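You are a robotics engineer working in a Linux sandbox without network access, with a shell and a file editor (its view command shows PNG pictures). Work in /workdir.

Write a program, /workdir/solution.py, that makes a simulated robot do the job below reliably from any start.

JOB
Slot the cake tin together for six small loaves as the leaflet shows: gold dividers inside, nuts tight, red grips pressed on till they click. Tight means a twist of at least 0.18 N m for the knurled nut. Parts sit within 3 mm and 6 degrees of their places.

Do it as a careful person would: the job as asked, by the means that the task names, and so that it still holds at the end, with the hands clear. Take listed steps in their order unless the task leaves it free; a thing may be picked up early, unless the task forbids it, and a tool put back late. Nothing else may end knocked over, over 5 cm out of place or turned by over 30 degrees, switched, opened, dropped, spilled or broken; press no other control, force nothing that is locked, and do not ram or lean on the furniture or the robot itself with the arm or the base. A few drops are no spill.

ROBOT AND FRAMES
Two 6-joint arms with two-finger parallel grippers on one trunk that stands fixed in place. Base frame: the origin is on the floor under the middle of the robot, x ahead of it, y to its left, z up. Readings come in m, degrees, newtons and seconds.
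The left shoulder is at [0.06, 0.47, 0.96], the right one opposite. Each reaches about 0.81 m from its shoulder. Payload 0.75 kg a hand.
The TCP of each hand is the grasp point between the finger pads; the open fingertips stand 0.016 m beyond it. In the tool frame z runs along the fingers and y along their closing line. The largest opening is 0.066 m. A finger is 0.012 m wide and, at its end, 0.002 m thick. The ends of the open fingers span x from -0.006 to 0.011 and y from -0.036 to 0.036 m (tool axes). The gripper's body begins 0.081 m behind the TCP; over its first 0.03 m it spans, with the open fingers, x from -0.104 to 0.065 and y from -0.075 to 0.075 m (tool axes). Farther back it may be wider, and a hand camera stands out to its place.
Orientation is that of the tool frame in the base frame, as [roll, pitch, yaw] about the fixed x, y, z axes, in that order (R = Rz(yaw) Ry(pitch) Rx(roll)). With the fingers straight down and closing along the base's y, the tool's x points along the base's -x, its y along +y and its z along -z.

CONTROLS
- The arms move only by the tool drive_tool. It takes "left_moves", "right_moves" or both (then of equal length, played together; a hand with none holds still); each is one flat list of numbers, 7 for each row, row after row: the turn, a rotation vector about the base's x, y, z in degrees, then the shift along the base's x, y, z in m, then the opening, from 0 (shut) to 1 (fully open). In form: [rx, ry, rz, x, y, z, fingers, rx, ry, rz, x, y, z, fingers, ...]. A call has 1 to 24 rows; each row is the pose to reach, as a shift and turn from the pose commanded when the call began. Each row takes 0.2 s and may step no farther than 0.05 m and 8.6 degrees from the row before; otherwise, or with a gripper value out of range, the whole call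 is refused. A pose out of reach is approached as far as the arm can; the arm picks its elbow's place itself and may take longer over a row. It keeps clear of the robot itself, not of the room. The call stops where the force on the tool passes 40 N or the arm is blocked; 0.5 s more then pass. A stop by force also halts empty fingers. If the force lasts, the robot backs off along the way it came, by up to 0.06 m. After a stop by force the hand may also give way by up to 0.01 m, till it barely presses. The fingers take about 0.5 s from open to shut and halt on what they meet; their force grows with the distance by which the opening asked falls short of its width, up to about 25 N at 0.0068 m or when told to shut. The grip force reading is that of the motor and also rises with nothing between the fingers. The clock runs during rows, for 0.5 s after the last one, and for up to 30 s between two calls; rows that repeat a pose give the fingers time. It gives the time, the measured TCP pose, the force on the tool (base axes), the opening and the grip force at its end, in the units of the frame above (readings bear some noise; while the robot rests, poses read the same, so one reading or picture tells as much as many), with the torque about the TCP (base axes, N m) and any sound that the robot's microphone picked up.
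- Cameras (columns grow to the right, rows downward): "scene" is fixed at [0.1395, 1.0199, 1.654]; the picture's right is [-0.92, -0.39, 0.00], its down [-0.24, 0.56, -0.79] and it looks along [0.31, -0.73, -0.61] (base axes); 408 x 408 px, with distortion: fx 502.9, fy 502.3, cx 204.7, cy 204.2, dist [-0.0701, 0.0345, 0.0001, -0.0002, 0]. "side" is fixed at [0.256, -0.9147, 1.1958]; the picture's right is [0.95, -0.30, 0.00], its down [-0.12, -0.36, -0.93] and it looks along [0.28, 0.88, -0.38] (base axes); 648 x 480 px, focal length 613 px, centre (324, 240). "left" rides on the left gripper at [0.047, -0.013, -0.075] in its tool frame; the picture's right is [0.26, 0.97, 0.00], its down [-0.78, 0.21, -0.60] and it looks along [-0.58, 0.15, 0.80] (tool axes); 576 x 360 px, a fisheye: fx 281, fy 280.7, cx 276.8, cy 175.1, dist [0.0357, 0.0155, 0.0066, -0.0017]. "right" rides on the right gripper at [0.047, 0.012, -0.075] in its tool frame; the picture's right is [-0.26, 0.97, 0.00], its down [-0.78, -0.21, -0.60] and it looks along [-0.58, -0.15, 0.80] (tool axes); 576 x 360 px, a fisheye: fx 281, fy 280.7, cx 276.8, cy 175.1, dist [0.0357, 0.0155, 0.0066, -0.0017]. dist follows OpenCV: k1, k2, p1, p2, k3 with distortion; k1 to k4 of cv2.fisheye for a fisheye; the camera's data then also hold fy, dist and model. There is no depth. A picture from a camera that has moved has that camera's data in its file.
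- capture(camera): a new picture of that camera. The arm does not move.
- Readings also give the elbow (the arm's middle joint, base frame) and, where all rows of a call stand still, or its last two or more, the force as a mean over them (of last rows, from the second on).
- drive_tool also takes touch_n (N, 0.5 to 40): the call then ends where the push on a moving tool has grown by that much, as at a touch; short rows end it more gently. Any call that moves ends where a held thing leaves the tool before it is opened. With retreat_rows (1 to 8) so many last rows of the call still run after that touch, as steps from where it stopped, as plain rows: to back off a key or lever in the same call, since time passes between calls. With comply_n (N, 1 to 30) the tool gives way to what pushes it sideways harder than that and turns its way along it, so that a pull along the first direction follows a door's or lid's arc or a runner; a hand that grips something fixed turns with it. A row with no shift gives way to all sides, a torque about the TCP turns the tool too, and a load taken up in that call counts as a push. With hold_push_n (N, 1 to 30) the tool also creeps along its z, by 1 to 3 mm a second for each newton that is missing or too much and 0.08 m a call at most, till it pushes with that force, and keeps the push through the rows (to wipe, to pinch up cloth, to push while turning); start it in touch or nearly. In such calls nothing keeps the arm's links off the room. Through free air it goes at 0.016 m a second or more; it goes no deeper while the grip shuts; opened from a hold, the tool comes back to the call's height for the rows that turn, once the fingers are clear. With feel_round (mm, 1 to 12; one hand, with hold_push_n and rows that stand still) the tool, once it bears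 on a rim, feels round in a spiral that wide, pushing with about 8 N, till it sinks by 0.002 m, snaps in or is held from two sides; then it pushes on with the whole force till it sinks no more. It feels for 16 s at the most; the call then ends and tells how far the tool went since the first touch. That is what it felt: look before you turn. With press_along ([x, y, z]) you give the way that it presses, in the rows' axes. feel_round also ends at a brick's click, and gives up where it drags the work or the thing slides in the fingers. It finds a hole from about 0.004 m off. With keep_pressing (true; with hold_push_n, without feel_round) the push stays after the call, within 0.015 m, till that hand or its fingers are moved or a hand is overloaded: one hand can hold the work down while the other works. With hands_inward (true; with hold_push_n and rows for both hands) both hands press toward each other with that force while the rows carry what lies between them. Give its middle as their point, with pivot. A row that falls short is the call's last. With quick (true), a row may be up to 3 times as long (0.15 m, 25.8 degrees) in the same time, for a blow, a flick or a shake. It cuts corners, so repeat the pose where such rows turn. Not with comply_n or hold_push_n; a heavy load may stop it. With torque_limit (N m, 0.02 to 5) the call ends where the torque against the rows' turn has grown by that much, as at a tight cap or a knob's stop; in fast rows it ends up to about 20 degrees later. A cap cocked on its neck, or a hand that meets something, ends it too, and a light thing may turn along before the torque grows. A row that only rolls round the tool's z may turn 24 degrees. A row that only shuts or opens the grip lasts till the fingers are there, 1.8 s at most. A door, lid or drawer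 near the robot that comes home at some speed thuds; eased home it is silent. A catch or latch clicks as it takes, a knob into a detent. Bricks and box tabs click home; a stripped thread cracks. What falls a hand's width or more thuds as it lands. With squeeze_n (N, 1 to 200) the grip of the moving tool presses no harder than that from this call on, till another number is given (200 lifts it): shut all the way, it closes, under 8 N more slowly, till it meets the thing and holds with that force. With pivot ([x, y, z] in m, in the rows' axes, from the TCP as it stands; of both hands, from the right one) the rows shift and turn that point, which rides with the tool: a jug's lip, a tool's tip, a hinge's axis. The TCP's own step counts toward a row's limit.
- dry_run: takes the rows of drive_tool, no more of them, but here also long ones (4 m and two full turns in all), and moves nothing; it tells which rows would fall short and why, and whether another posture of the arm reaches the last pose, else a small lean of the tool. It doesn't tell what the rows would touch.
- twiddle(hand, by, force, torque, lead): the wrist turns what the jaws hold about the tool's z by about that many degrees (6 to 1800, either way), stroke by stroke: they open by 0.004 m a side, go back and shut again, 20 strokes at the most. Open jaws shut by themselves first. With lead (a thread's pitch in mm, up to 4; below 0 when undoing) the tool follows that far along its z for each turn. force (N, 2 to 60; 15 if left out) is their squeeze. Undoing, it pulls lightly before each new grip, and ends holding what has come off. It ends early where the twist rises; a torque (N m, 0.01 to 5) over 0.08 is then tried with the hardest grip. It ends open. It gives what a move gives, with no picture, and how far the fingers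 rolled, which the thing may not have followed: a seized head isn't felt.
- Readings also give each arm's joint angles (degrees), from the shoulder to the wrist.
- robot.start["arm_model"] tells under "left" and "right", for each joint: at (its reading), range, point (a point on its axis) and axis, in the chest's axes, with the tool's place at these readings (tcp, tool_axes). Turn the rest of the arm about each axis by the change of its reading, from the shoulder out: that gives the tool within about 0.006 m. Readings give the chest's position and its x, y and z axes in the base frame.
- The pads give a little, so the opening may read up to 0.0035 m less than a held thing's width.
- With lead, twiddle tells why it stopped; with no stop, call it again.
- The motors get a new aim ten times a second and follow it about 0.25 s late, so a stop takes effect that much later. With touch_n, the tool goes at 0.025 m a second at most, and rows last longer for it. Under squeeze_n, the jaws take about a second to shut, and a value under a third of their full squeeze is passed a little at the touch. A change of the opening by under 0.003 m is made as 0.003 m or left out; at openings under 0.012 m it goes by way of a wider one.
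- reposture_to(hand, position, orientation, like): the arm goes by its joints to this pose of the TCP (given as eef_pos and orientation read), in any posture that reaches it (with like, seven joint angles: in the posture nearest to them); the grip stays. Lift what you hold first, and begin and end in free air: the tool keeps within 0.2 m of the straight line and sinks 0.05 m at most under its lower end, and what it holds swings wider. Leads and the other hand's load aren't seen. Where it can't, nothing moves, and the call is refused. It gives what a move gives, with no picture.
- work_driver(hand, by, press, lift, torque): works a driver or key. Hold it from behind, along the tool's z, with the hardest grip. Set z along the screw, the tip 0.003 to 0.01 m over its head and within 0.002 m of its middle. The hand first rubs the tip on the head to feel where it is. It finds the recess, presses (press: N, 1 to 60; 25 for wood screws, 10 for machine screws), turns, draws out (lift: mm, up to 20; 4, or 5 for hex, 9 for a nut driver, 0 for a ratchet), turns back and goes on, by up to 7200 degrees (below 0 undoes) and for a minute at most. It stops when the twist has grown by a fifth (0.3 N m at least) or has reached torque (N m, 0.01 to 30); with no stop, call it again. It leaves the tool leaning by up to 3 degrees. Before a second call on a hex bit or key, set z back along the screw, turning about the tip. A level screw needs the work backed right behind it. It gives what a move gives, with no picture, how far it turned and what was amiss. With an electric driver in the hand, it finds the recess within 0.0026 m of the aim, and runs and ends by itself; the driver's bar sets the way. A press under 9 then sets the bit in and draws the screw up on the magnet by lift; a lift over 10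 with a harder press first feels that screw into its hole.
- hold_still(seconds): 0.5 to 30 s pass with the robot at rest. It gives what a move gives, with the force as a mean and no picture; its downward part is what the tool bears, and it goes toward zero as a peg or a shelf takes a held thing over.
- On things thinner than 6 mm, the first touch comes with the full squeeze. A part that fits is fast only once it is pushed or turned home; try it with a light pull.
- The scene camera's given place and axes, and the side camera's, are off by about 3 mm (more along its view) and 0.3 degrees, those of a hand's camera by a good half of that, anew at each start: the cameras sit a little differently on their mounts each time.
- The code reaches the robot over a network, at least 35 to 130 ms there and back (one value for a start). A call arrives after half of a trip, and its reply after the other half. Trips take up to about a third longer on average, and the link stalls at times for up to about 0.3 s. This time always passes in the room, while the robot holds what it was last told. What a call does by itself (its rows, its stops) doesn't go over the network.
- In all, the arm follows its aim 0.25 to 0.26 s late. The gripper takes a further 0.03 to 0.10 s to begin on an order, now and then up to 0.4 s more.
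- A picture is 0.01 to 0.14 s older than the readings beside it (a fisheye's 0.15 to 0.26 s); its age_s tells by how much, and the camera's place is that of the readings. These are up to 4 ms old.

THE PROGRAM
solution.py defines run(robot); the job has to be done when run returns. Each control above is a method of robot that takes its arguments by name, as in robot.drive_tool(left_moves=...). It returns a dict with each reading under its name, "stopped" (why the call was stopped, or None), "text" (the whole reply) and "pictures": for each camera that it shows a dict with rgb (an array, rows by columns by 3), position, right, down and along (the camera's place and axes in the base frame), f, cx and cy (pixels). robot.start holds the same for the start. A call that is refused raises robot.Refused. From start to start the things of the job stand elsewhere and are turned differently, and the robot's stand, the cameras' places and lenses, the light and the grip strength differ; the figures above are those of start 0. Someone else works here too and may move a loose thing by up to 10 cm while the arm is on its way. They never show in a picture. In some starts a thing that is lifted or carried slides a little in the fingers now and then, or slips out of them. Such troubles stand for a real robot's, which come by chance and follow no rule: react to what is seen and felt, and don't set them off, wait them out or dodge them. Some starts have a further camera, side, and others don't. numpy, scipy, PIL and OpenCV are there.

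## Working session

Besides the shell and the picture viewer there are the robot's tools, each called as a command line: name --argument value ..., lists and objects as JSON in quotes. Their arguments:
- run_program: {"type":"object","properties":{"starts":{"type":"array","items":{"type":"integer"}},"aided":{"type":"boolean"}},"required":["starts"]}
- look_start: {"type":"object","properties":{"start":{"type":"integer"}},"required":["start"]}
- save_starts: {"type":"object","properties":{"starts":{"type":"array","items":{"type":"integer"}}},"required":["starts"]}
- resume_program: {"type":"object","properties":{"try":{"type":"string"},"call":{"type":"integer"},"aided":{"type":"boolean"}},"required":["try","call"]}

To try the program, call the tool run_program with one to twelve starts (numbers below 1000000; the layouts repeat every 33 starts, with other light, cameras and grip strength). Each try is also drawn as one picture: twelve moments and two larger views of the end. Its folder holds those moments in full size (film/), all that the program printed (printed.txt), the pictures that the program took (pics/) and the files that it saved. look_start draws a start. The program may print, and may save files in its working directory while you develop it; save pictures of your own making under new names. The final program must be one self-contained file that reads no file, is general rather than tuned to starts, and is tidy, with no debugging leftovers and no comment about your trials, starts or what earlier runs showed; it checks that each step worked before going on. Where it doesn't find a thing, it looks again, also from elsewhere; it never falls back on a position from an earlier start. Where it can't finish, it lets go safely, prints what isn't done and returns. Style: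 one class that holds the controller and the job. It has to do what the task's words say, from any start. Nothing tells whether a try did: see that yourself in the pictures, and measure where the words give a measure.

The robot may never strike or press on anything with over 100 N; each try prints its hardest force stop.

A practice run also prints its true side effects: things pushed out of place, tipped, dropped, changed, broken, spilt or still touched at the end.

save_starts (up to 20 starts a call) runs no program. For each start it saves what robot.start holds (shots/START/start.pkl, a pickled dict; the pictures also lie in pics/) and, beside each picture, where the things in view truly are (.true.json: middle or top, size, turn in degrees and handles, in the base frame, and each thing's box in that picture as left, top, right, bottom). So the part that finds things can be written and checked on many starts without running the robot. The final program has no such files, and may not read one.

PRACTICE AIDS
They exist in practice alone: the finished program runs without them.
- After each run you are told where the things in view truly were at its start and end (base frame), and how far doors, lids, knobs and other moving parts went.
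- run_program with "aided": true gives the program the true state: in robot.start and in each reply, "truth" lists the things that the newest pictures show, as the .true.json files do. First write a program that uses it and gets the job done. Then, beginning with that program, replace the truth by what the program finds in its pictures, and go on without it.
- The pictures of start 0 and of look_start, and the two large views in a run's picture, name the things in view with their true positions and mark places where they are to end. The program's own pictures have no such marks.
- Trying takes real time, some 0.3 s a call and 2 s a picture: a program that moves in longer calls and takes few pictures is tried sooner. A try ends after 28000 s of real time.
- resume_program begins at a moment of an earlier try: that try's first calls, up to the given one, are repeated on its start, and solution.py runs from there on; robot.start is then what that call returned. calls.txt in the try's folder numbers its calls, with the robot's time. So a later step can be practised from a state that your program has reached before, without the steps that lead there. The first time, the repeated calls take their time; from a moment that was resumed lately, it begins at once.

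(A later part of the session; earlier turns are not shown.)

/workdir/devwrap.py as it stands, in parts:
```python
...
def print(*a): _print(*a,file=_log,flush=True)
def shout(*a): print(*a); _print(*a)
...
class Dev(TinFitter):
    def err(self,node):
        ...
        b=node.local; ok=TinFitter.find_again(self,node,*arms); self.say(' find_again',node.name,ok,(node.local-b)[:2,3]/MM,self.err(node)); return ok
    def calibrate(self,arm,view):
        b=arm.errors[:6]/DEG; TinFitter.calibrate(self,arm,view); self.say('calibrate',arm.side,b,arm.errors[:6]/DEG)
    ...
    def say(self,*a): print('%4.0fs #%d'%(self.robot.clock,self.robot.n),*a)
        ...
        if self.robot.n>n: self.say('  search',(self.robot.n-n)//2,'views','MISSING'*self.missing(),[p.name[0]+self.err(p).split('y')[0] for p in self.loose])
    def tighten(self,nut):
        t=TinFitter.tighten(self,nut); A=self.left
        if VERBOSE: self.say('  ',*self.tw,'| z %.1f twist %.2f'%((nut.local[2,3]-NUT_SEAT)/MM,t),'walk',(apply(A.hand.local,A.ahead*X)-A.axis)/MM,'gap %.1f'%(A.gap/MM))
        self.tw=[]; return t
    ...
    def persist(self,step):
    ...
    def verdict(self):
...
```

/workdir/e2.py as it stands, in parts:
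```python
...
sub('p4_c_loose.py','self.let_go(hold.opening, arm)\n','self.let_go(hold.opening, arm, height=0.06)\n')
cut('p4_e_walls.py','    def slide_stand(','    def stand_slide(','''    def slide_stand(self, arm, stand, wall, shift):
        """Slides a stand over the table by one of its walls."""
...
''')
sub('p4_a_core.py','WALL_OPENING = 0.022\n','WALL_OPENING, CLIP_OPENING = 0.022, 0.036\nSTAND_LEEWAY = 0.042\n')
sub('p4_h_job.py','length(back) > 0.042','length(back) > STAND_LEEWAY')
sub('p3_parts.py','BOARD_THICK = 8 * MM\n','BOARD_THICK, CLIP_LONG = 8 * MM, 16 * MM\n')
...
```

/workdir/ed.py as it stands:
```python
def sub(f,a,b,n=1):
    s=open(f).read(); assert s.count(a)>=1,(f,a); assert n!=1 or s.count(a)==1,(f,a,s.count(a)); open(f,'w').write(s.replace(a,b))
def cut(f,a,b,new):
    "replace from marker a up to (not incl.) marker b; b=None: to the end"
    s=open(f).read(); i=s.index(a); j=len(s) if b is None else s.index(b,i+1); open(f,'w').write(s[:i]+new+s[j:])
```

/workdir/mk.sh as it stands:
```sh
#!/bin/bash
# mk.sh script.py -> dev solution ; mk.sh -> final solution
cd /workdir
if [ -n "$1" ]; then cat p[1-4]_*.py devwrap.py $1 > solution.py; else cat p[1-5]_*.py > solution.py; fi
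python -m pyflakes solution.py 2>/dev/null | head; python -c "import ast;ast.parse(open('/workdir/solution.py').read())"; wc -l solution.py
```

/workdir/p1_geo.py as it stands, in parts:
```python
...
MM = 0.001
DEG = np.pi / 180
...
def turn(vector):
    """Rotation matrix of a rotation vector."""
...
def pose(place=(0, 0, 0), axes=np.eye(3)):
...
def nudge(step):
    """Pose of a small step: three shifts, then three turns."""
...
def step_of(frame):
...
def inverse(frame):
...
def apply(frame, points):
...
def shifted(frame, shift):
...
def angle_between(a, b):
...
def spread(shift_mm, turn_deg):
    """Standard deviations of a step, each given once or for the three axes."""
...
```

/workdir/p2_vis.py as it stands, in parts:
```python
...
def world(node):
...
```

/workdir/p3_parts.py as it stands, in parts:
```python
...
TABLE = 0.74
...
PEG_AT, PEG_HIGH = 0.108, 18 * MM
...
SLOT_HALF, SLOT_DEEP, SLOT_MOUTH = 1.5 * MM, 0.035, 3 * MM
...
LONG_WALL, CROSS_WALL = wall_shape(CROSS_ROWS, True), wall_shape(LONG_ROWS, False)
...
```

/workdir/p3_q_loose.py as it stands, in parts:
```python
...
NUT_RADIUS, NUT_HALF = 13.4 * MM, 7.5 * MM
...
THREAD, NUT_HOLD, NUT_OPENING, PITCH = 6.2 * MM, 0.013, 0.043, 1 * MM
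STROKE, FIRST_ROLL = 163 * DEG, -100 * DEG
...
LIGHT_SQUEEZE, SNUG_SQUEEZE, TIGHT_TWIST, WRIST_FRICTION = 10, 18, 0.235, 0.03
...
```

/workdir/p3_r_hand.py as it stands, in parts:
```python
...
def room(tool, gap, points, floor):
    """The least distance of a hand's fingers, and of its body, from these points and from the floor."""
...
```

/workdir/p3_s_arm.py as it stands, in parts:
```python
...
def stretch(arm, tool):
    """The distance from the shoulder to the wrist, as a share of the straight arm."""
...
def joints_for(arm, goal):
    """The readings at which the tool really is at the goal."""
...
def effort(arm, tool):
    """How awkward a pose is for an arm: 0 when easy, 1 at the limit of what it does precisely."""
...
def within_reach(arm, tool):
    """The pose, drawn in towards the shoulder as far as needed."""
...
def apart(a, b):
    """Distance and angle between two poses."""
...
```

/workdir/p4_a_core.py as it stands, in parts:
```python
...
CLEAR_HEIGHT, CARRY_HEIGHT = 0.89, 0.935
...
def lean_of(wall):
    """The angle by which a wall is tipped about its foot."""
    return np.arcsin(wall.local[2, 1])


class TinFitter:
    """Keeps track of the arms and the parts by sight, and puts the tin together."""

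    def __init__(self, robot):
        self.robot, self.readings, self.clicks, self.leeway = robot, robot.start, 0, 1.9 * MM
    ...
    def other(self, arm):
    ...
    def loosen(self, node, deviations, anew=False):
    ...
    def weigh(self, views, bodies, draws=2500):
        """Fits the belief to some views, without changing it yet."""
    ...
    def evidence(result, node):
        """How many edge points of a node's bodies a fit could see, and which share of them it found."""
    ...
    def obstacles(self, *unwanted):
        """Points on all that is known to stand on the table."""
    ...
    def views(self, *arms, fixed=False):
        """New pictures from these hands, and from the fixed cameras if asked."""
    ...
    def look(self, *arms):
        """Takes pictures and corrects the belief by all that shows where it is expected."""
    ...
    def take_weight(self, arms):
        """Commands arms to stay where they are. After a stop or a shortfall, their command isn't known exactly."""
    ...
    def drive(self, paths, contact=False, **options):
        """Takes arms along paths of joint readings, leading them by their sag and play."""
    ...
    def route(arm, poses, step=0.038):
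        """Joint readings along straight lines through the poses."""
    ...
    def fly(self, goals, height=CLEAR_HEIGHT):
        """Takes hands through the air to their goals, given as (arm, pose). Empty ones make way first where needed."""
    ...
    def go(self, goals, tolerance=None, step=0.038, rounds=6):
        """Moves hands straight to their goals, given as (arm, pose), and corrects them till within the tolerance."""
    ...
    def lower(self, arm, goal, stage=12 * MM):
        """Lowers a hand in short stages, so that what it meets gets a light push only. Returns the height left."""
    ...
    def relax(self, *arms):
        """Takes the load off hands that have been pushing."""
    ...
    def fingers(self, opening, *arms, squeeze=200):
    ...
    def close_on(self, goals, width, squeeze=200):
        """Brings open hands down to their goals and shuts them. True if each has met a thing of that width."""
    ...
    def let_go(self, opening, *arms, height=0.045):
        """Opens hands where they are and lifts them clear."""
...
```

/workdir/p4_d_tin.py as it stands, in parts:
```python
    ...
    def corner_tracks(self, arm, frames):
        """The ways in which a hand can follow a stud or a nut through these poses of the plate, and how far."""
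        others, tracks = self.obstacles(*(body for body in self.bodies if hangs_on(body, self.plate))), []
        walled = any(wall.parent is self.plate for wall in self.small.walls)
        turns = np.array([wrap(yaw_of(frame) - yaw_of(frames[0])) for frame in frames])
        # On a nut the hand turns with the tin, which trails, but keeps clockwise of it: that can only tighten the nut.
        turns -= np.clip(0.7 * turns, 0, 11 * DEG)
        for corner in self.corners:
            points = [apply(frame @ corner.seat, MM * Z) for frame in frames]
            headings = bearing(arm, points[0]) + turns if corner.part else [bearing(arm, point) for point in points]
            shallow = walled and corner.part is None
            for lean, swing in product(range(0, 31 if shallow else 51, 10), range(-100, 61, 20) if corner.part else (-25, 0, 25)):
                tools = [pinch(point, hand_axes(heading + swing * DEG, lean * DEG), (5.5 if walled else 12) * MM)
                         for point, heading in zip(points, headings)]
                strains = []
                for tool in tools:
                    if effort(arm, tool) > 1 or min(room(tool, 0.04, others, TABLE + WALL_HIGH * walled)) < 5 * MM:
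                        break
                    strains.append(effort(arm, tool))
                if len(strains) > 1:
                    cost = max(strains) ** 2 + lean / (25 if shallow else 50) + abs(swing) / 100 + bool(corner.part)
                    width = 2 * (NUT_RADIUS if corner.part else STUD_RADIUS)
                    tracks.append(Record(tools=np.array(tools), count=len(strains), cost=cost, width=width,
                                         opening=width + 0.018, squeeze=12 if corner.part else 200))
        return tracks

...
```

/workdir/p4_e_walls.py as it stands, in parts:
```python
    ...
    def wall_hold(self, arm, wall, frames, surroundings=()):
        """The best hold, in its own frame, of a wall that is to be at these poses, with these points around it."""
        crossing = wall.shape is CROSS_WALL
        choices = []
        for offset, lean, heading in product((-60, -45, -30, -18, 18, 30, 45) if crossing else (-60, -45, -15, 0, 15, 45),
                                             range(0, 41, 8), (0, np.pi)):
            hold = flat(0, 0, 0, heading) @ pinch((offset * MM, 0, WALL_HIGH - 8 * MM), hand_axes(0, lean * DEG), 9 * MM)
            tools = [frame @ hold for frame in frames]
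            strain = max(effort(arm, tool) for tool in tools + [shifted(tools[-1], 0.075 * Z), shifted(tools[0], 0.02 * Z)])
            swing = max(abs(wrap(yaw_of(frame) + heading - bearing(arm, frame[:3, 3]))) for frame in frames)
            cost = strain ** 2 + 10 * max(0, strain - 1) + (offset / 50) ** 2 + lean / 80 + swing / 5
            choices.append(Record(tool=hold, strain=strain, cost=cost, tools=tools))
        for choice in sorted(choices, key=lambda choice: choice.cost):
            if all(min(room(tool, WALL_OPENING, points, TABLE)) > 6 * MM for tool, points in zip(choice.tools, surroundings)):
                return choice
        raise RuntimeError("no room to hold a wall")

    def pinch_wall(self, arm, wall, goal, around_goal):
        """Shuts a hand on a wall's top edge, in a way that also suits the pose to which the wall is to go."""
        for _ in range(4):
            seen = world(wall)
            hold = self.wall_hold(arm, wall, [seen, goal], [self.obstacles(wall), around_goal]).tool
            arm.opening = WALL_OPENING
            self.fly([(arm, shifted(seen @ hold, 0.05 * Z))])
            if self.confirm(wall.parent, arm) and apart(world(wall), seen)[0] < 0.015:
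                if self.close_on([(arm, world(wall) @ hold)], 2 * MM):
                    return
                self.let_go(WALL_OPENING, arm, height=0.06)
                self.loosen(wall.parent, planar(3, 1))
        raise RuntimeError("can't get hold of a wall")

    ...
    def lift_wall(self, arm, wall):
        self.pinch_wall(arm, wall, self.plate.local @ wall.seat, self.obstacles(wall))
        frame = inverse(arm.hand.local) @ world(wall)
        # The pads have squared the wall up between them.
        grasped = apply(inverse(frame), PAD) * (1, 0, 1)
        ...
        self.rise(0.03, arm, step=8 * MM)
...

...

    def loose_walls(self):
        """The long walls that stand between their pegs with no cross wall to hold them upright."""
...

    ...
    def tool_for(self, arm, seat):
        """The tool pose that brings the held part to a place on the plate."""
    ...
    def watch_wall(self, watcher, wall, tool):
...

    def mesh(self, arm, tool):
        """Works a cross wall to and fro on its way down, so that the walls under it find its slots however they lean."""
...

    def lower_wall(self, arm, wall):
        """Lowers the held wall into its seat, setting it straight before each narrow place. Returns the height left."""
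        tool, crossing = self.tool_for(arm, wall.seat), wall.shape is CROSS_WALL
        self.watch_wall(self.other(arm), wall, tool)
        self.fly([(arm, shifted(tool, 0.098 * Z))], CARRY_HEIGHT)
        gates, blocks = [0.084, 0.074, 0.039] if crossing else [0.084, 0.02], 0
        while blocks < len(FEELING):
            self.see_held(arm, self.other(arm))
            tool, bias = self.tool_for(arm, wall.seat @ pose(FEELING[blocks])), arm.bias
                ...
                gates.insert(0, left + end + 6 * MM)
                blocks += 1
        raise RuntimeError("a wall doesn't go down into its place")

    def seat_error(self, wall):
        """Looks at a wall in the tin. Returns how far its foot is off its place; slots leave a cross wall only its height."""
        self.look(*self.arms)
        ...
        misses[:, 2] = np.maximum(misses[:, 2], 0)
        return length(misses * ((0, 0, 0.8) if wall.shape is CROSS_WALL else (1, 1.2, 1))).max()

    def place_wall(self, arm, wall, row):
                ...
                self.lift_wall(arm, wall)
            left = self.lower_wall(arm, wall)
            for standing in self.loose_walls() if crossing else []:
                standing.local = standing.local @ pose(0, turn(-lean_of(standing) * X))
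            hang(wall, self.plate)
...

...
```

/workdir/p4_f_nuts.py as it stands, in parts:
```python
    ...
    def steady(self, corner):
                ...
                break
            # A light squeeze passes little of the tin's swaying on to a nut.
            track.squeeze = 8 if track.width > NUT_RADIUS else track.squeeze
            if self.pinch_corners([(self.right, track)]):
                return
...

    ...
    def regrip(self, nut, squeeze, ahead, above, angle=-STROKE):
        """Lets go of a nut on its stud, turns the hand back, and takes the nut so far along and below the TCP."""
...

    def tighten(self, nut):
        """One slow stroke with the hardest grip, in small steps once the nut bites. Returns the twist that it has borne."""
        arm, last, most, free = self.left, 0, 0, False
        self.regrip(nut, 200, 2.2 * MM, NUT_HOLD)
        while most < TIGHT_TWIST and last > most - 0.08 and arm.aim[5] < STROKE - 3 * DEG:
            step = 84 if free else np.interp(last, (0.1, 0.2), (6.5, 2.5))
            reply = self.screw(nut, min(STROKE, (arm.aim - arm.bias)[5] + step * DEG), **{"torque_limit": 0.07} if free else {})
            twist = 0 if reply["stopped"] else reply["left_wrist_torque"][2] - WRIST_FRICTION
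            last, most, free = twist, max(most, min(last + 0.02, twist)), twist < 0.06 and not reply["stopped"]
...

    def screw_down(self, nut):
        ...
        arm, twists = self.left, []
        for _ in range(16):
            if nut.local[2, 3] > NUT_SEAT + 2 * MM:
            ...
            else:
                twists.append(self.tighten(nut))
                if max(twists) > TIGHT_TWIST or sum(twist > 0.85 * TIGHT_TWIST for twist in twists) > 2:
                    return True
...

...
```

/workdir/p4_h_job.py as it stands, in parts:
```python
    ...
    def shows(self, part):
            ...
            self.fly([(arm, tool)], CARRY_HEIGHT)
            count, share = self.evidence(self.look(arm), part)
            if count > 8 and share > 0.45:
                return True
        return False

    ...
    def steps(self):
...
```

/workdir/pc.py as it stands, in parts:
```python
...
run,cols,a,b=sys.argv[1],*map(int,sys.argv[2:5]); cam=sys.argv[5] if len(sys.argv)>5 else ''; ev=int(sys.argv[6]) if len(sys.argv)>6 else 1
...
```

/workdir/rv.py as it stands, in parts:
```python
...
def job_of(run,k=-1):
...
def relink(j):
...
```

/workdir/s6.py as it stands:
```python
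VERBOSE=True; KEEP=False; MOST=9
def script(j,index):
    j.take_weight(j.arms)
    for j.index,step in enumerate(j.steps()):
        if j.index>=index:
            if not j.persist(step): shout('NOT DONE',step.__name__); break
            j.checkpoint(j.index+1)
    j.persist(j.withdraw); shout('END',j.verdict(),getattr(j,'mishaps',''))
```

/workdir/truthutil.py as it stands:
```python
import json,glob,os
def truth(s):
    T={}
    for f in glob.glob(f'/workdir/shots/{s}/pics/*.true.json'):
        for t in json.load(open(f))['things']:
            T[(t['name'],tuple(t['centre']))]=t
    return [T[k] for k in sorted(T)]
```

```bash
cd /workdir && python - <<'EOF'
from ed import *
sub('p4_e_walls.py','''    def loose_walls(self):''','''    def find_wall(self, wall, view, swings=(0,)):
        """Searches for a wall in its own plane. Once it has slid or swung far, a plain fit takes a slot for its end."""
        start, doubt, choices = wall.local, self.doubt.copy(), []
        self.loosen(wall, spread((5, 0, 3), (0, 3, 0)))
        for along, swing in product(range(-36, 37, 12), swings):
            wall.local = pose(0, turn(swing * DEG * Y)) @ start @ pose(along * MM * X)
            result = self.weigh([view], [wall], 600)
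            share = result.total * result.count.sum() / (result.count.sum() + 20)
            choices.append((share, wall.local @ nudge((result.gain @ result.state)[wall.rows])))
        share, wall.local = max(choices, key=lambda choice: choice[0])
        if share < 0.5 or np.all(np.array(apart(wall.local, start)) < (9 * MM, 4 * DEG)):
            self.doubt, wall.local = doubt, start

    def loose_walls(self):''')
sub('p4_e_walls.py','''        gates, blocks = [0.084, 0.074, 0.039] if crossing else [0.084, 0.02], 0
''','''        self.hold(arm, wall, arm.pad.local @ wall.local)
        self.find_wall(wall, self.views(self.other(arm))[0], range(-24, 25, 8))
        gates, blocks = [0.084, 0.074, 0.039] if crossing else [0.084, 0.02], 0
''')
sub('p4_e_walls.py','''                blocks += 1
        raise RuntimeError("a wall doesn't go down into its place")''','''                blocks += 1
        # So far down the wall stands by itself, and can be taken anew.
        if left + end < (SLOT_DEEP - 5 * MM if crossing else PEG_HIGH / 2):
            return left + end
        raise RuntimeError("a wall doesn't go down into its place")''')
sub('p4_e_walls.py','(1, 1.2, 1)','(1, 0.8, 1)')
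sub('p4_e_walls.py','''            seen = world(wall)
            hold = self.wall_hold''','''            seen = erect(wall)
            hold = self.wall_hold''')
sub('p4_e_walls.py','''                if self.close_on([(arm, world(wall) @ hold)], 2 * MM):
                    return''','''                if self.close_on([(arm, erect(wall) @ hold)], 2 * MM):
                    return''')
sub('p4_e_walls.py','''        frame = inverse(arm.hand.local) @ world(wall)
        # The pads''','''        frame = inverse(arm.hand.local) @ erect(wall)
        # The pads''')
sub('p4_e_walls.py','''                standing.local = standing.local @ pose(0, turn(-lean_of(standing) * X))''','''                standing.local = inverse(self.plate.local) @ erect(standing)''')
sub('p4_a_core.py','''    return np.arcsin(wall.local[2, 1])
''','''    return np.arcsin(wall.local[2, 1])


def erect(wall):
    """The pose that a wall has when it doesn't lean."""
    return world(wall) @ pose(0, turn(-lean_of(wall) * X))
''')
sub('p4_h_job.py','''            count, share = self.evidence(self.look(arm), part)
            if count > 8 and share > 0.45:
''','''            result = self.look(arm)
            count, share = self.evidence(result, part)
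            if count > 8 and share > 0.45:
                if part.name == "wall":
                    self.find_wall(part, result.views[0])
''')
sub('devwrap.py','''    def calibrate(self,arm,view):''','''    def find_wall(self,wall,*a):
        b=wall.local; TinFitter.find_wall(self,wall,*a)
        if wall.local is not b: self.say(' find_wall',step_of(inverse(b)@wall.local)/spread(1,1),self.err(wall))
    def calibrate(self,arm,view):''')
EOF
./mk.sh s6.py
for s in 107 109 116 128; do echo == $s; grep -B7 "!! " runs/080_start$s/log.txt | cut -c1-260; done
```

```text
3017 solution.py
== 107
 755s #570    (-5) -157:19/20 | z 0.1 twist 0.02 walk [1.5 5.4 0.3] gap 25.9
 765s #581    (-4) -157:16/20 -153:17/15 -147:7/7 -134:3/-24S | z 0.0 twist 0.12 walk [-0.3  1.5  0.4] gap 24.1
 775s #591    (+0) -157:17/15 -151:16/15 -145:5/3 | z 0.0 twist 0.12 walk [-0.2  0.6  0.5] gap 25.4
 786s #602    (-2) -158:23/22 -155:17/18 -150:14/15 -144:10/4 | z 0.0 twist 0.15 walk [-1.6  0.4  0.6] gap 25.4
 796s #613    (+1) -157:27/24 -155:22/17 -149:17/12 -142:1/-1 | z 0.0 twist 0.14 walk [-0.2  1.9  0.5] gap 25.0
 805s #623    (+1) -158:25/21 -154:22/16 -148:12/9 -141:6/0 | z 0.0 twist 0.13 walk [-0.2  0.9  0.2] gap 25.0
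 815s #634    (-1) -157:26/24 -155:23/18 -150:18/11 -143:8/5 | z 0.0 twist 0.15 walk [-0.4  0.3  0.5] gap 25.4
 819s #640 !! RuntimeError nuts:2777/fit_nut_on:2953/fit_nut_on:2543
== 109
 907s #677    (-5) -155:-13/-16 | z 1.6 twist 0.00 walk [ 0.7 -1.2 -0.1] gap 24.3
 912s #682    (-5) -156:-2/-8 | z 1.6 twist 0.00 walk [ 0.3 -0.2 -0.1] gap 24.3
 920s #690    (-2) -155:-8/-12 | z 1.5 twist 0.00 walk [ 0.2 -0.3  0.1] gap 24.3
 931s #701    (-2) -156:2/-2 -154:3/-20S -149:28/30 -147:34/31 | z 1.4 twist 0.28 walk [-0.2 -0.2  0.5] gap 23.9
 936s #707 nut True ['357@821', '-', '-', '322@821'] [-2.5 -1.5  0. ] y0.6 t0 grid [ 0.7 -0.2  0.2] max 1.2
== checkpoint 6 call 708 t=938
   [stop] 966s row 4 (left hand): the held thing left the tool; the commanded p
 967s #730 !! RuntimeError nuts:2777/fit_nut_on:2953/fit_nut_on:2532/carry:2913/carry:1452/fly:2916/fly:1442/drive:1400/send:1339
--
== checkpoint 6 call 850 t=1152
1167s #857   lag left [-0.   0.   0.2  0.1 -0.4 -0.1] bias [ 0.1 -0.2 -1.5 -0.4  2.2 -0.2] turn_tin/pinch_corners/close_on/close_on/go
1185s #874 turned [443.2  53.9] -7 off [ 3.6 -4.7] -1.8 [-3.1 -0.7  0. ] y-0.2 t0 ['356@821', '245@821', '-', '323@821']
1231s #909   lower left 7.4 [-0.4 -1.2] Fz 9.7
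1245s #923   lower left 3.3 [ 1.1 -0.3] Fz 12.9
1252s #928   started True [4.  3.4] gap 0.7 up 0.6 n827
   [stop] 1326s row 13 (right hand): the held thing left the tool; the commanded
1329s #967 !! RuntimeError nuts:2777/fit_nut_on:2953/fit_nut_on:2540/screw_down:2516/regrip:2467
== 116
1082s #717    (-1) -156:0/1 -143:2/-18S -138:21/26 -135:28/30 | z 0.7 twist 0.25 walk [0.9 2.6 0.4] gap 24.1
1091s #726 nut True ['266@821', '328@821', '-', '206@821'] [ 0.7 -1.  -0. ] y0.5 t0 grid [-0.7  0.3  0.2] max 1.4
== checkpoint 6 call 727 t=1092
1142s #755 turned [396.5   4.5] -97 off [3.9 0.9] 0.3 [ 1.4 -0.5 -0. ] y-0.2 t0 ['265@821', '327@821', '-', '204@821']
1218s #804   lower left 3.3 [ 0.3 -0. ] Fz 14.0
1225s #809   started True [2.5 2.7] gap 1.0 up -0.0 n827
   [stop] 1283s row 16 (right hand): the held thing left the tool; the commanded
1285s #837 !! RuntimeError nuts:2777/fit_nut_on:2953/fit_nut_on:2540/screw_down:2520/tighten:2885/tighten:2501/regrip:2467
== 128
 838s #624    (-3) -156:9/3 -73:13/3 11:6/5 95:2/-2 150:1/-27S 154:35/31 156:39/35 | z 0.2 twist 0.30 walk [ 1.7  1.4 -0.8] gap 23.9
 842s #630 nut True ['103@821', '-', '-', '100@821'] [ 2.1 -1.6 -0. ] y-0.5 t0 grid [-0.4 -1.2  0.2] max 1.6
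== checkpoint 6 call 631 t=844
 880s #652 turned [422.8  -2.4] -15 off [10.6  0.2] 4.4 [ 1.4 -1.2 -0. ] y-0.1 t0 ['103@821', '-', '-', '100@821']
 937s #692   lower left 3.3 [ 1.1 -0.8] Fz 13.1
 943s #697   started True [1.6 1.6] gap 1.0 up -0.1 n827
   [stop] 976s row 1 (right hand): the held thing left the tool; the commanded 
 977s #715 !! RuntimeError nuts:2777/fit_nut_on:2953/fit_nut_on:2540/screw_down:2516/regrip:2479/go:1457/drive:1403
--
1070s #764    (-2) 4.8 (-2) 4.0 (-0) 4.1 (-2) 2.9 (-3) 1.9 (-2) -156:7/-2 -73:9/8 10:11/3 94:11/3 162:5/-1 | z 0.1 twist 0.00 walk [ 1.9  1.2 -0.4] gap 24.2
1088s #779    (-2) -156:10/-1 -143:2/-23S -137:18/8 -124:3/-19S -119:38/28 -117:46/35 | z 0.0 twist 0.27 walk [1.2 0.4 0.2] gap 23.9
1095s #788 nut True ['103@821', '239@821', '-', '100@821'] [ 0.2 -0.9 -0. ] y-0.5 t0 grid [-0.2 -0.3  0.2] max 1.2
== checkpoint 6 call 789 t=1096
1140s #815 turned [447.8  14.2] -91 off [3.3 1.2] 1.5 [ 1.1 -0.7 -0. ] y0.0 t0 ['103@821', '239@821', '-', '98@821']
1183s #847   lower left 6.8 [ 1.4 -1. ] Fz 8.3
   [stop] 1186s row 5 (left hand): the held thing left the tool; the commanded p
1186s #849 !! RuntimeError nuts:2777/fit_nut_on:2953/fit_nut_on:2533/set_nut:2411/take_nut_off:2441/roll:2868/roll:2390/send:1339
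```

```bash
cd /workdir && cat > na.sh <<'EOF'
#!/bin/bash
# na.sh batch -> nut twists and angles
cd /workdir; for d in runs/$1_*; do echo -n "${d#runs/} "; grep -E " nut True| turned|twist 0\.[23]" $d/log.txt | sed -E 's/.*twist 0(\.[0-9]+).*/\1/; s/^ *([0-9]+s).* (t|n)(urned|ut True).*(\[('"'"'[^]]*)\]).*/\2\4/' | grep -v "'-', '-', '-', '-'" | tr '\n' ' ' | sed "s/'//g; s/@821//g; s/, /,/g"; echo; done
EOF
chmod +x na.sh; ./na.sh 080
```

```text
080_start100 .24 n[-,-,-,100] t[-,-,-,101] .27 n[262,-,-,100] t[262,-,-,101] .25 n[262,192,-,102] t[262,193,-,100] .31 n[262,192,258,99] t[263,193,250,92] 
080_start101 .30 n[-,-,-,33] t[-,-,-,33] .33 n[275,-,-,33] t[274,-,-,32] .24 n[275,45,-,31] t[274,44,-,21] .27 n[276,44,61,21] t[276,45,61,22] 
080_start103 
080_start104 .28 n[-,-,-,224] t[-,-,-,224] .28 n[219,-,-,224] t[218,-,-,223] .26 n[219,302,-,216] t[219,301,-,215] .32 n[219,302,286,216] t[219,301,285,215] 
080_start107 .20 .21 .21 n[-,-,-,159] t[-,-,-,159] .26 n[108,-,-,160] t[108,-,-,160] .26 n[109,237,-,162] t[108,236,-,161] .32 n[102,237,49,162] t[102,235,50,160] 
080_start108 .26 n[-,-,-,45] t[-,-,-,45] .26 n[-,123,-,48] .28 n[327,123,-,48] t[327,123,-,43] .27 n[320,123,103,43] 
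080_start109 .26 n[-,-,-,321] t[-,-,-,321] .28 n[357,-,-,322] .30 n[357,246,-,324] t[356,245,-,323] .24 n[357,246,329,325] 
080_start111 
080_start116 .24 n[-,-,-,208] t[-,-,-,208] .34 n[265,-,-,208] .25 n[266,328,-,206] t[265,327,-,204] .25 n[265,328,234,205] 
080_start123 .29 n[-,-,-,151] t[-,-,-,152] .32 n[300,-,-,152] t[300,-,-,152] .25 n[300,226,-,145] t[300,226,-,145] .25 n[294,227,74,145] 
080_start128 .26 n[-,-,-,100] t[-,-,-,100] .30 n[103,-,-,100] t[103,-,-,100] .27 n[103,239,-,100] t[103,239,-,98] 1204s #859  shows nut True [ 1.1 -0.9  1. ] y-55.3 t0 .31 n[105,239,253,97] t[104,239,253,97] 
080_start99 .27 n[-,-,-,130] t[-,-,-,130] .25 n[70,-,-,130] t[70,-,-,130] .26 n[70,337,-,130] t[71,338,-,131] .30 n[71,338,46,131] t[70,337,45,130] 
```

```bash
cd /workdir && python - <<'EOF'
from ed import *
sub('p4_f_nuts.py','''            # A light squeeze passes little of the tin's swaying on to a nut.
            track.squeeze = 8 if track.width > NUT_RADIUS else track.squeeze
''','')
sub('p4_f_nuts.py','''    def tighten(self, nut):''','''    def tighten(self, nut, first):''')
sub('p4_f_nuts.py','''        self.regrip(nut, 200, 2.2 * MM, NUT_HOLD)
''','''        self.regrip(nut, 200, 2.2 * MM, NUT_HOLD, first)
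''')
sub('p4_f_nuts.py','''            twist = 0 if reply["stopped"] else reply["left_wrist_torque"][2] - WRIST_FRICTION''','''            twist = 0 if reply["stopped"] else max(0, reply["left_wrist_torque"][2] - WRIST_FRICTION)''')
sub('p4_f_nuts.py','''                twists.append(self.tighten(nut))
''','''                # What the pads can pass on depends on how they meet the knurls, so each stroke begins at another angle.
                twists.append(self.tighten(nut, len(twists) % 3 * 14 * DEG - STROKE))
''')
sub('p4_f_nuts.py','for _ in range(16):','for _ in range(20):')
sub('p4_d_tin.py','squeeze=12 if corner.part','squeeze=13 if corner.part')
sub('devwrap.py','''    def tighten(self,nut):
        t=TinFitter.tighten(self,nut);''','''    def tighten(self,nut,first):
        t=TinFitter.tighten(self,nut,first);''')
EOF
cat > s9.py <<'EOF'
VERBOSE=True; KEEP=False; MOST=3
def script(j,index):
    j.take_weight(j.arms)
    j.index=index
    shout(j.persist(j.steps()[index]),j.verdict(),getattr(j,'mishaps',''))
EOF
./mk.sh s9.py
```

```text
3013 solution.py
```

resume_program --try "080_start103" --call 222 --aided true

```text
start 103: the program ran to its end; ended at 398 s after 87 calls; force stops 0; side effects: none; picture: runs/081_start103/film.png
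truly, at the start (base frame, m): tin floor plate middle [0.375, 0.034, 0.782], turned 91.0 degrees; side wall middle [0.465, 0.33, 0.783], turned -90.0 degrees; side wall middle [0.575, 0.33, 0.783], turned -90.0 degrees; middle divider middle [0.52, 0.33, 0.783], turned -90.0 degrees; end wall middle [0.458, -0.177, 0.783], turned -1.0 degrees; end wall middle [0.456, -0.297, 0.783], turned -1.0 degrees; cross divider middle [0.457, -0.237, 0.783], turned -1.0 degrees; cross divider middle [0.455, -0.357, 0.783], turned -1.0 degrees; knurled nut middle [0.279, 0.471, 0.752], turned 124.0 degrees; knurled nut middle [0.395, 0.489, 0.747], turned 69.0 degrees; knurled nut middle [0.325, 0.297, 0.755], turned -90.0 degrees; knurled nut middle [0.325, 0.231, 0.755], turned -90.0 degrees; tin grip middle [0.422, 0.394, 0.756], turned -117.0 degrees; tin grip middle [0.388, 0.263, 0.756], turned -105.0 degrees; small wall stand middle [0.445, 0.33, 0.754], turned -90.0 degrees; large wall stand middle [0.456, -0.267, 0.754], turned -91.0 degrees
truly, at the end (base frame, m): tin floor plate middle [0.389, 0.024, 0.782], turned 133.0 degrees; side wall middle [0.323, -0.037, 0.779], turned -47.0 degrees; side wall middle [0.455, 0.086, 0.779], turned -47.0 degrees; middle divider middle [0.389, 0.024, 0.779], turned -47.0 degrees; end wall middle [0.451, -0.042, 0.779], turned 43.0 degrees; end wall middle [0.328, 0.09, 0.779], turned 43.0 degrees; cross divider middle [0.455, -0.266, 0.783], turned 0.0 degrees; cross divider middle [0.455, -0.386, 0.783], turned 0.0 degrees; knurled nut middle [0.277, 0.47, 0.752], turned 122.0 degrees; knurled nut middle [0.395, 0.489, 0.747], turned 69.0 degrees; knurled nut middle [0.324, 0.297, 0.755], turned -90.0 degrees; knurled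 nut middle [0.324, 0.231, 0.755], turned -90.0 degrees; tin grip middle [0.421, 0.394, 0.756], turned -117.0 degrees; tin grip middle [0.387, 0.263, 0.756], turned -105.0 degrees; small wall stand middle [0.444, 0.33, 0.754], turned -90.0 degrees; cake tin leaflet middle [0.737, 0.022, 0.873], turned -88.0 degrees
True wall 0.6 0.2 0.6 0.6 30.0 30.0 0.6 | nut 99.0 99.0 99.0 99.0 | grip 99.0 99.0 | tilt 90 | s 3 | l 27 []
```

resume_program --try "080_start111" --call 200 --aided true

```text
start 111: the program ran to its end; ended at 420 s after 98 calls; force stops 4, the hardest at 46 N; side effects: tin spine is still touched; picture: runs/082_start111/film.png
truly, at the start (base frame, m): tin floor plate middle [0.523, -0.067, 0.782], turned 177.0 degrees; side wall middle [0.515, 0.23, 0.783], turned -90.0 degrees; side wall middle [0.625, 0.23, 0.783], turned -90.0 degrees; middle divider middle [0.57, 0.23, 0.783], turned -90.0 degrees; end wall middle [0.496, -0.276, 0.783], turned -3.0 degrees; end wall middle [0.489, -0.396, 0.783], turned -3.0 degrees; cross divider middle [0.492, -0.336, 0.783], turned -3.0 degrees; cross divider middle [0.486, -0.456, 0.783], turned -3.0 degrees; knurled nut middle [0.329, 0.308, 0.753], turned -64.0 degrees; knurled nut middle [0.396, 0.382, 0.747], turned 129.0 degrees; knurled nut middle [0.351, 0.191, 0.755], turned 167.0 degrees; knurled nut middle [0.411, 0.154, 0.755], turned -5.0 degrees; tin grip middle [0.535, 0.387, 0.751], turned 177.0 degrees; tin grip middle [0.464, 0.159, 0.756], turned 16.0 degrees; small wall stand middle [0.495, 0.23, 0.754], turned -90.0 degrees; large wall stand middle [0.491, -0.366, 0.754], turned -93.0 degrees
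truly, at the end (base frame, m): tin floor plate middle [0.394, -0.081, 0.782], turned 133.0 degrees; side wall middle [0.329, -0.143, 0.779], turned -47.0 degrees; side wall middle [0.458, -0.018, 0.779], turned -47.0 degrees; middle divider middle [0.38, -0.057, 0.787], turned -47.0 degrees; end wall middle [0.493, -0.314, 0.783], turned -2.0 degrees; end wall middle [0.486, -0.433, 0.783], turned -2.0 degrees; cross divider middle [0.49, -0.376, 0.783], turned -2.0 degrees; cross divider middle [0.485, -0.494, 0.783], turned -2.0 degrees; knurled nut middle [0.329, 0.308, 0.753], turned -64.0 degrees; knurled nut middle [0.396, 0.382, 0.747], turned 129.0 degrees; knurled nut middle [0.351, 0.191, 0.755], turned 167.0 degrees; knurled nut middle [0.411, 0.154, 0.755], turned -5.0 degrees; tin grip middle [0.535, 0.387, 0.751], turned 177.0 degrees; tin grip middle [0.464, 0.159, 0.756], turned 16.0 degrees; small wall stand middle [0.495, 0.23, 0.754], turned -90.0 degrees; large wall stand middle [0.489, -0.405, 0.754], turned -92.0 degrees
CRASH 420s KeyboardInterrupt() script:3013/persist:2929/persist:2757/logged:2928/tb:2933
```

```bash
cd /workdir; cut -c1-220 runs/081_start103/log.txt runs/082_start111/log.txt
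```

```text
 334s #238  find_wall [-22.1  -0.    0.4   0.   -0.5  -0. ] [ 1.3 -0.2 -0.2] y0.6 t0
 397s #306 lowered left 16.0 in 67 calls seat err 0.0 [ 1.1  0.4 -0.3 -0.1 -0.1 -0. ] t0 []
True wall 0.6 0.2 0.6 0.6 30.0 30.0 0.6 | nut 99.0 99.0 99.0 99.0 | grip 99.0 99.0 | tilt 90 | s 3 | l 27 []
end calls 309 t 396.8
 296s #205  find_wall [ 22.8   0.    2.9   0.  -22.   -0. ] [-0.3  1.6 -0.3] y-0.2 t23
 310s #213   lag left [-0.1 -2.1  4.4 -0.1 -2.2  0. ] bias [-0.1 -0.1 -0.3 -0.   0.5 -0.1] middle_divider/place_walls/place_wall/lower_wall/lower_wall/lower/lower
   [stop] 322s row 4 (left hand): the force on the tool passed its limit at 40 
 323s #226 !! RuntimeError middle_divider:2781/place_walls:2320/place_wall:2300/lower_wall:2920/lower_wall:2264/go:1462/drive:1408
Trouble: a move was stopped: stopped in row 4 (left hand): the force on the tool passed its limit at 40 N (the readings are from after the stop); the commanded pose is now the measured one
 331s #232 recovered [-0.3 -0.3  0. ] y0.2 t0
== checkpoint 3 call 233 t=333
 350s #244   lag left [ 0.3 -2.8  7.  -0.4 -3.9  0.3] bias [ 0.1 -0.5  0.3 -0.1  0.1  0.1] middle_divider/place_walls/place_wall/lower_wall/lower_wall/lower/lower
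 352s #246   lag left [ 0.1 -2.2  5.  -0.  -3.1  0.4] bias [0. 0. 0. 0. 0. 0.] middle_divider/place_walls/place_wall/lower_wall/lower_wall/lower/lower
   [stop] 356s row 3 (left hand): the force on the tool passed its limit at 42 
 357s #251 !! RuntimeError middle_divider:2781/place_walls:2320/place_wall:2300/lower_wall:2920/lower_wall:2264/go:1462/drive:1408
Trouble: a move was stopped: stopped in row 3 (left hand): the force on the tool passed its limit at 42 N (the readings are from after the stop); the commanded pose is now the measured one
 365s #257 recovered [ 0.1 -0.3  0. ] y0.3 t0
== checkpoint 3 call 258 t=367
 386s #270   lag left [ 0.2 -2.1  4.5 -0.  -1.7  0.4] bias [ 0.1 -0.4 -0.6  0.   0.9  0. ] middle_divider/place_walls/place_wall/lower_wall/lower_wall/lower/lower
   [stop] 389s row 2 (left hand): the force on the tool passed its limit at 40 
 390s #275 !! RuntimeError middle_divider:2781/place_walls:2320/place_wall:2300/lower_wall:2920/lower_wall:2264/go:1462/drive:1408
Trouble: a move was stopped: stopped in row 2 (left hand): the force on the tool passed its limit at 40 N (the readings are from after the stop); the commanded pose is now the measured one
 398s #281 recovered [-0.5 -0.3  0. ] y0.3 t0
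== checkpoint 3 call 282 t=400
 415s #293   lag left [-0.  -0.8  2.9  0.1 -1.6 -0. ] bias [-0.  -0.3 -0.   0.   0.4  0. ] middle_divider/place_walls/place_wall/lower_wall/lower_wall/lower/lower
   [stop] 419s row 3 (left hand): the force on the tool passed its limit at 46 
 420s #298 !! RuntimeError middle_divider:2781/place_walls:2320/place_wall:2300/lower_wall:2920/lower_wall:2264/go:1462/drive:1408
CRASH 420s KeyboardInterrupt() script:3013/persist:2929/persist:2757/logged:2928/tb:2933
end calls 298 t 420.0
```

```bash
cd /workdir && python pc.py 082_start111 3 204 226; python - <<'EOF'
exec(open('rv.py').read())
j=relink(job_of('082_start111',0)); a=j.left; w=a.held
t=j.tool_for(a,w.seat); print(t, 'lean',angle_between(t[:3,2],-Z)/DEG,'effort',effort(a,t),effort(a,shifted(t,0.084*Z)),'stretch',stretch(a,t),joints_for(a,t)/DEG, room(t,0.002,j.obstacles(),TABLE))
print(apply(inverse(world(w)),world(a.pad)[:3,3]))
EOF
```

```text
7
[[-0.6744  0.7297  0.1128  0.3945]
 [ 0.7191  0.6838 -0.1239 -0.082 ]
 [-0.1676 -0.0024 -0.9859  0.8141]
 [ 0.      0.      0.      1.    ]] lean 9.646469008247616 effort 1.8634824908920455 2.3691847580234553 stretch 1.0145368560622796 [-58.6411  73.4999  11.4628  -1.6863  83.602  -13.3283] [np.float64(0.061961506109610626), np.float64(0.05391195593055195)]
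[0.0001 0.     0.0599]
```

View /workdir/v/a.png

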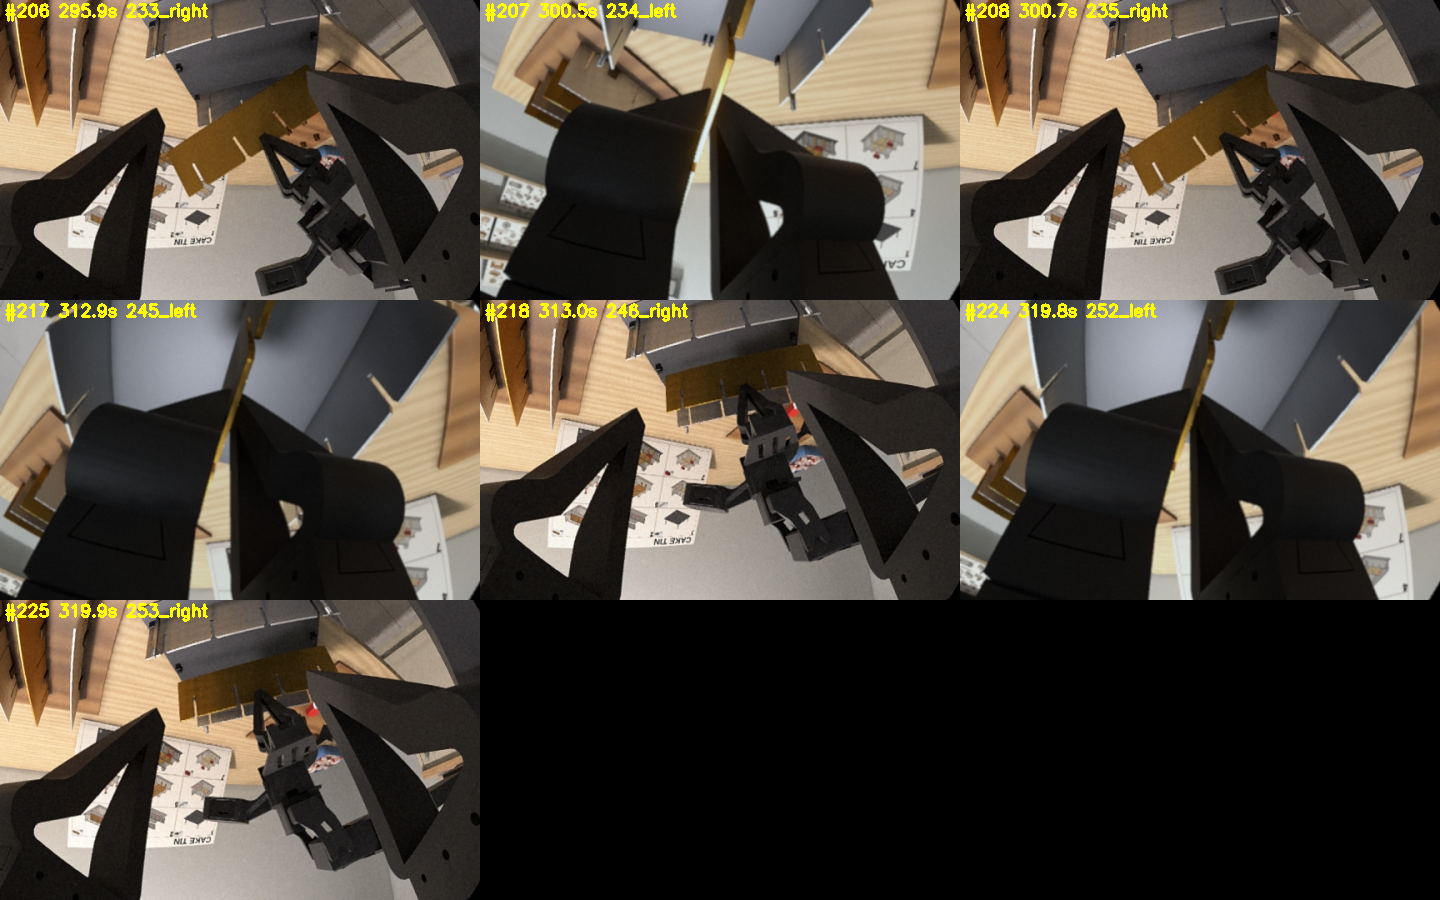

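```bash
cd /workdir && python - <<'EOF'
from ed import *
sub('p4_e_walls.py','''        tool, crossing = self.tool_for(arm, wall.seat), wall.shape is CROSS_WALL
        self.watch_wall(self.other(arm), wall, tool)
        self.fly([(arm, shifted(tool, 0.098 * Z))], CARRY_HEIGHT)
        self.hold(arm, wall, arm.pad.local @ wall.local)
        self.find_wall(wall, self.views(self.other(arm))[0], range(-24, 25, 8))
''','''        crossing = wall.shape is CROSS_WALL
''')
sub('p4_e_walls.py','''    def mesh(self, arm, tool):''','''    def bring_wall(self, arm, wall):
        """Carries the held wall over its seat. If it has swung far in the fingers, setting it down beside there levels it."""
        inward = np.copysign(0.02, inverse(wall.seat)[1, 3])
        tool, beside = (self.tool_for(arm, seat) for seat in (wall.seat, wall.seat @ pose((-0.015, inward, 0))))
        self.watch_wall(self.other(arm), wall, tool)
        for _ in range(3):
            self.fly([(arm, shifted(tool, 0.098 * Z))], CARRY_HEIGHT)
            self.hold(arm, wall, arm.pad.local @ wall.local)
            self.find_wall(wall, self.views(self.other(arm))[0], range(-24, 25, 8))
            if effort(arm, self.tool_for(arm, wall.seat)) < 1.3:
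                return
            self.go([(arm, within_reach(arm, shifted(beside, 0.098 * Z)))])
            self.lower(arm, within_reach(arm, beside))
        raise RuntimeError("a wall hangs askew in the fingers")

    def mesh(self, arm, tool):''')
sub('p4_e_walls.py','''            left = self.lower_wall(arm, wall)
''','''            self.bring_wall(arm, wall)
            left = self.lower_wall(arm, wall)
''')
EOF
cat > s9.py <<'EOF'
VERBOSE=True; KEEP=False; MOST=3
def script(j,index):
    j.take_weight(j.arms)
    j.index=index
    shout(j.persist(j.steps()[index]),j.verdict(),getattr(j,'mishaps',''))
    A=j.left
    for k in range(6):
        w=j.small.walls[k%3]
        # tip it with the open hand, then force a re-lift
        j.pinch_wall(A,w,world(w),j.obstacles(w)); j.fingers(0.006,A)
        j.drive({'left':j.route(A,[shifted(A.hand.local,(-1)**k*0.009*world(w)[:3,1])],0.003)},True); j.relax(A); j.let_go(0.016,A,height=0.06)
        j.look(*j.arms); j.say('tipped',j.err(w),'%.1f'%(lean_of(w)/DEG))
        j.lift_wall(A,w); j.look(*j.arms); j.say('lifted',j.err(w),j.err(j.plate))
        w.done=False; j.place_wall(A,w,w.seat[1,3])
    shout(j.verdict())
EOF
./mk.sh s9.py
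```

```text
3035 solution.py
```

resume_program --try "080_start111" --call 200 --aided true

```text
start 111: the program ran to its end; ended at 711 s after 382 calls; force stops 0; side effects: none; picture: runs/083_start111/film.png
truly, at the start (base frame, m): tin floor plate middle [0.523, -0.067, 0.782], turned 177.0 degrees; side wall middle [0.515, 0.23, 0.783], turned -90.0 degrees; side wall middle [0.625, 0.23, 0.783], turned -90.0 degrees; middle divider middle [0.57, 0.23, 0.783], turned -90.0 degrees; end wall middle [0.496, -0.276, 0.783], turned -3.0 degrees; end wall middle [0.489, -0.396, 0.783], turned -3.0 degrees; cross divider middle [0.492, -0.336, 0.783], turned -3.0 degrees; cross divider middle [0.486, -0.456, 0.783], turned -3.0 degrees; knurled nut middle [0.329, 0.308, 0.753], turned -64.0 degrees; knurled nut middle [0.396, 0.382, 0.747], turned 129.0 degrees; knurled nut middle [0.351, 0.191, 0.755], turned 167.0 degrees; knurled nut middle [0.411, 0.154, 0.755], turned -5.0 degrees; tin grip middle [0.535, 0.387, 0.751], turned 177.0 degrees; tin grip middle [0.464, 0.159, 0.756], turned 16.0 degrees; small wall stand middle [0.495, 0.23, 0.754], turned -90.0 degrees; large wall stand middle [0.491, -0.366, 0.754], turned -93.0 degrees
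truly, at the end (base frame, m): tin floor plate middle [0.394, -0.081, 0.782], turned 133.0 degrees; side wall middle [0.329, -0.142, 0.779], turned -47.0 degrees; side wall middle [0.46, -0.02, 0.779], turned -47.0 degrees; middle divider middle [0.397, -0.08, 0.779], turned -47.0 degrees; end wall middle [0.493, -0.314, 0.783], turned -2.0 degrees; end wall middle [0.486, -0.433, 0.783], turned -2.0 degrees; cross divider middle [0.49, -0.376, 0.783], turned -2.0 degrees; cross divider middle [0.485, -0.494, 0.783], turned -2.0 degrees; knurled nut middle [0.329, 0.308, 0.753], turned -64.0 degrees; knurled nut middle [0.396, 0.382, 0.747], turned 129.0 degrees; knurled nut middle [0.351, 0.191, 0.755], turned 167.0 degrees; knurled nut middle [0.411, 0.154, 0.755], turned -5.0 degrees; tin grip middle [0.535, 0.387, 0.751], turned 177.0 degrees; tin grip middle [0.464, 0.159, 0.756], turned 16.0 degrees; small wall stand middle [0.495, 0.23, 0.754], turned -90.0 degrees; cake tin leaflet middle [0.806, -0.118, 0.873], turned -97.0 degrees
True wall 0.7 1.0 2.1 89.3 29.3 30.7 90.7 | nut 99.0 99.0 99.0 99.0 | grip 99.0 99.0 | tilt 180 | s 1 | l 35 []
wall 0.9 3.2 0.9 91.4 31.5 28.8 88.7 | nut 99.0 99.0 99.0 99.0 | grip 99.0 99.0 | tilt 180 | s 3 | l 36
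```

```bash
cd /workdir; cut -c1-220 runs/083_start111/log.txt
```

```text
 295s #205  find_wall [ 24.3   0.    3.9   0.  -22.5  -0. ] [0.7 0.9 0. ] y-0.1 t23
 315s #218  find_wall [-21.5  -0.    4.5  -0.   21.5   0. ] [ 0.4  0.4 -0.6] y0.1 t0
 339s #239 lowered left -0.5 in 16 calls seat err 1.5 [-1.5  0.2 -0.6  0.2 -0.1 -0.1] t0 [0.  0.2 0.1]
True wall 0.7 1.0 2.1 89.3 29.3 30.7 90.7 | nut 99.0 99.0 99.0 99.0 | grip 99.0 99.0 | tilt 180 | s 1 | l 35 []
 367s #261 tipped [-0.   1.5 -1.4] y0.1 t6 -5.7
 377s #270  close False [('l', '21.5', array([-0.1, -3.8, 16.8]))]
 391s #284 lifted [-0.6  2.3 -0.9] y-0.1 t0 [0.8 1.1 0. ] y0.3 t0
 419s #308 lowered left -0.1 in 16 calls seat err 0.3 [ 0.2 -0.6 -0.7 -5.6 -0.1  0. ] t6 [-5.6  0.6  0. ]
 436s #324 tipped [ 0.6  0.8 -0.8] y0.2 t6 6.0
 449s #337 lifted [ 0.   0.7 -0.8] y-0.3 t0 [1.2 0.5 0. ] y0.3 t0
 477s #362 lowered left 0.1 in 17 calls seat err 0.5 [ 0.  -0.6 -0.4  0.2 -0.1  0. ] t0 [-5.6  0.2  0.1]
 493s #377 tipped [ 0.4  1.6 -1.1] y0.2 t4 -3.7
 506s #390 lifted [ 0.   0.9 -0.8] y-0.1 t0 [1.  0.7 0. ] y0.3 t0
 531s #413 lowered left -0.1 in 15 calls seat err 0.5 [-0.5  0.8 -1.7  4.4  0.1  0.1] t6 [-6.1  0.1  4.4]
 550s #429 tipped [ 0.4  1.7 -1. ] y0.2 t4 1.3
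 561s #440 lifted [-0.4  1.  -0.8] y-0.5 t1 [1.1 1.  0. ] y0.2 t0
 590s #466 lowered left -0.4 in 18 calls seat err 1.2 [-1.1 -0.1 -0.9 -0.2 -0.1  0.1] t0 [-0.2  0.3  5.1]
 606s #481 tipped [ 0.5  0.4 -1. ] y0.3 t6 -5.3
 619s #493 lifted [-0.1  0.6 -0.6] y-0.2 t0 [1.4 0.4 0. ] y0.3 t0
 649s #521 lowered left -0.1 in 20 calls seat err 0.4 [ 0.1 -0.4 -0.6 -5.5 -0.2 -0. ] t6 [-0.1 -5.5  5.6]
 669s #540 tipped [ 0.4  1.1 -1.5] y0.1 t6 5.8
 680s #551 lifted [-0.1  1.  -1.2] y0.3 t0 [0.8 0.1 0. ] y0.3 t0
 710s #579 lowered left 0.3 in 20 calls seat err 0.4 [ 0.2 -0.1 -0.5 -0.2  0.1  0.2] t0 [-0.  -5.8 -0.2]
wall 0.9 3.2 0.9 91.4 31.5 28.8 88.7 | nut 99.0 99.0 99.0 99.0 | grip 99.0 99.0 | tilt 180 | s 3 | l 36
end calls 582 t 709.9
```

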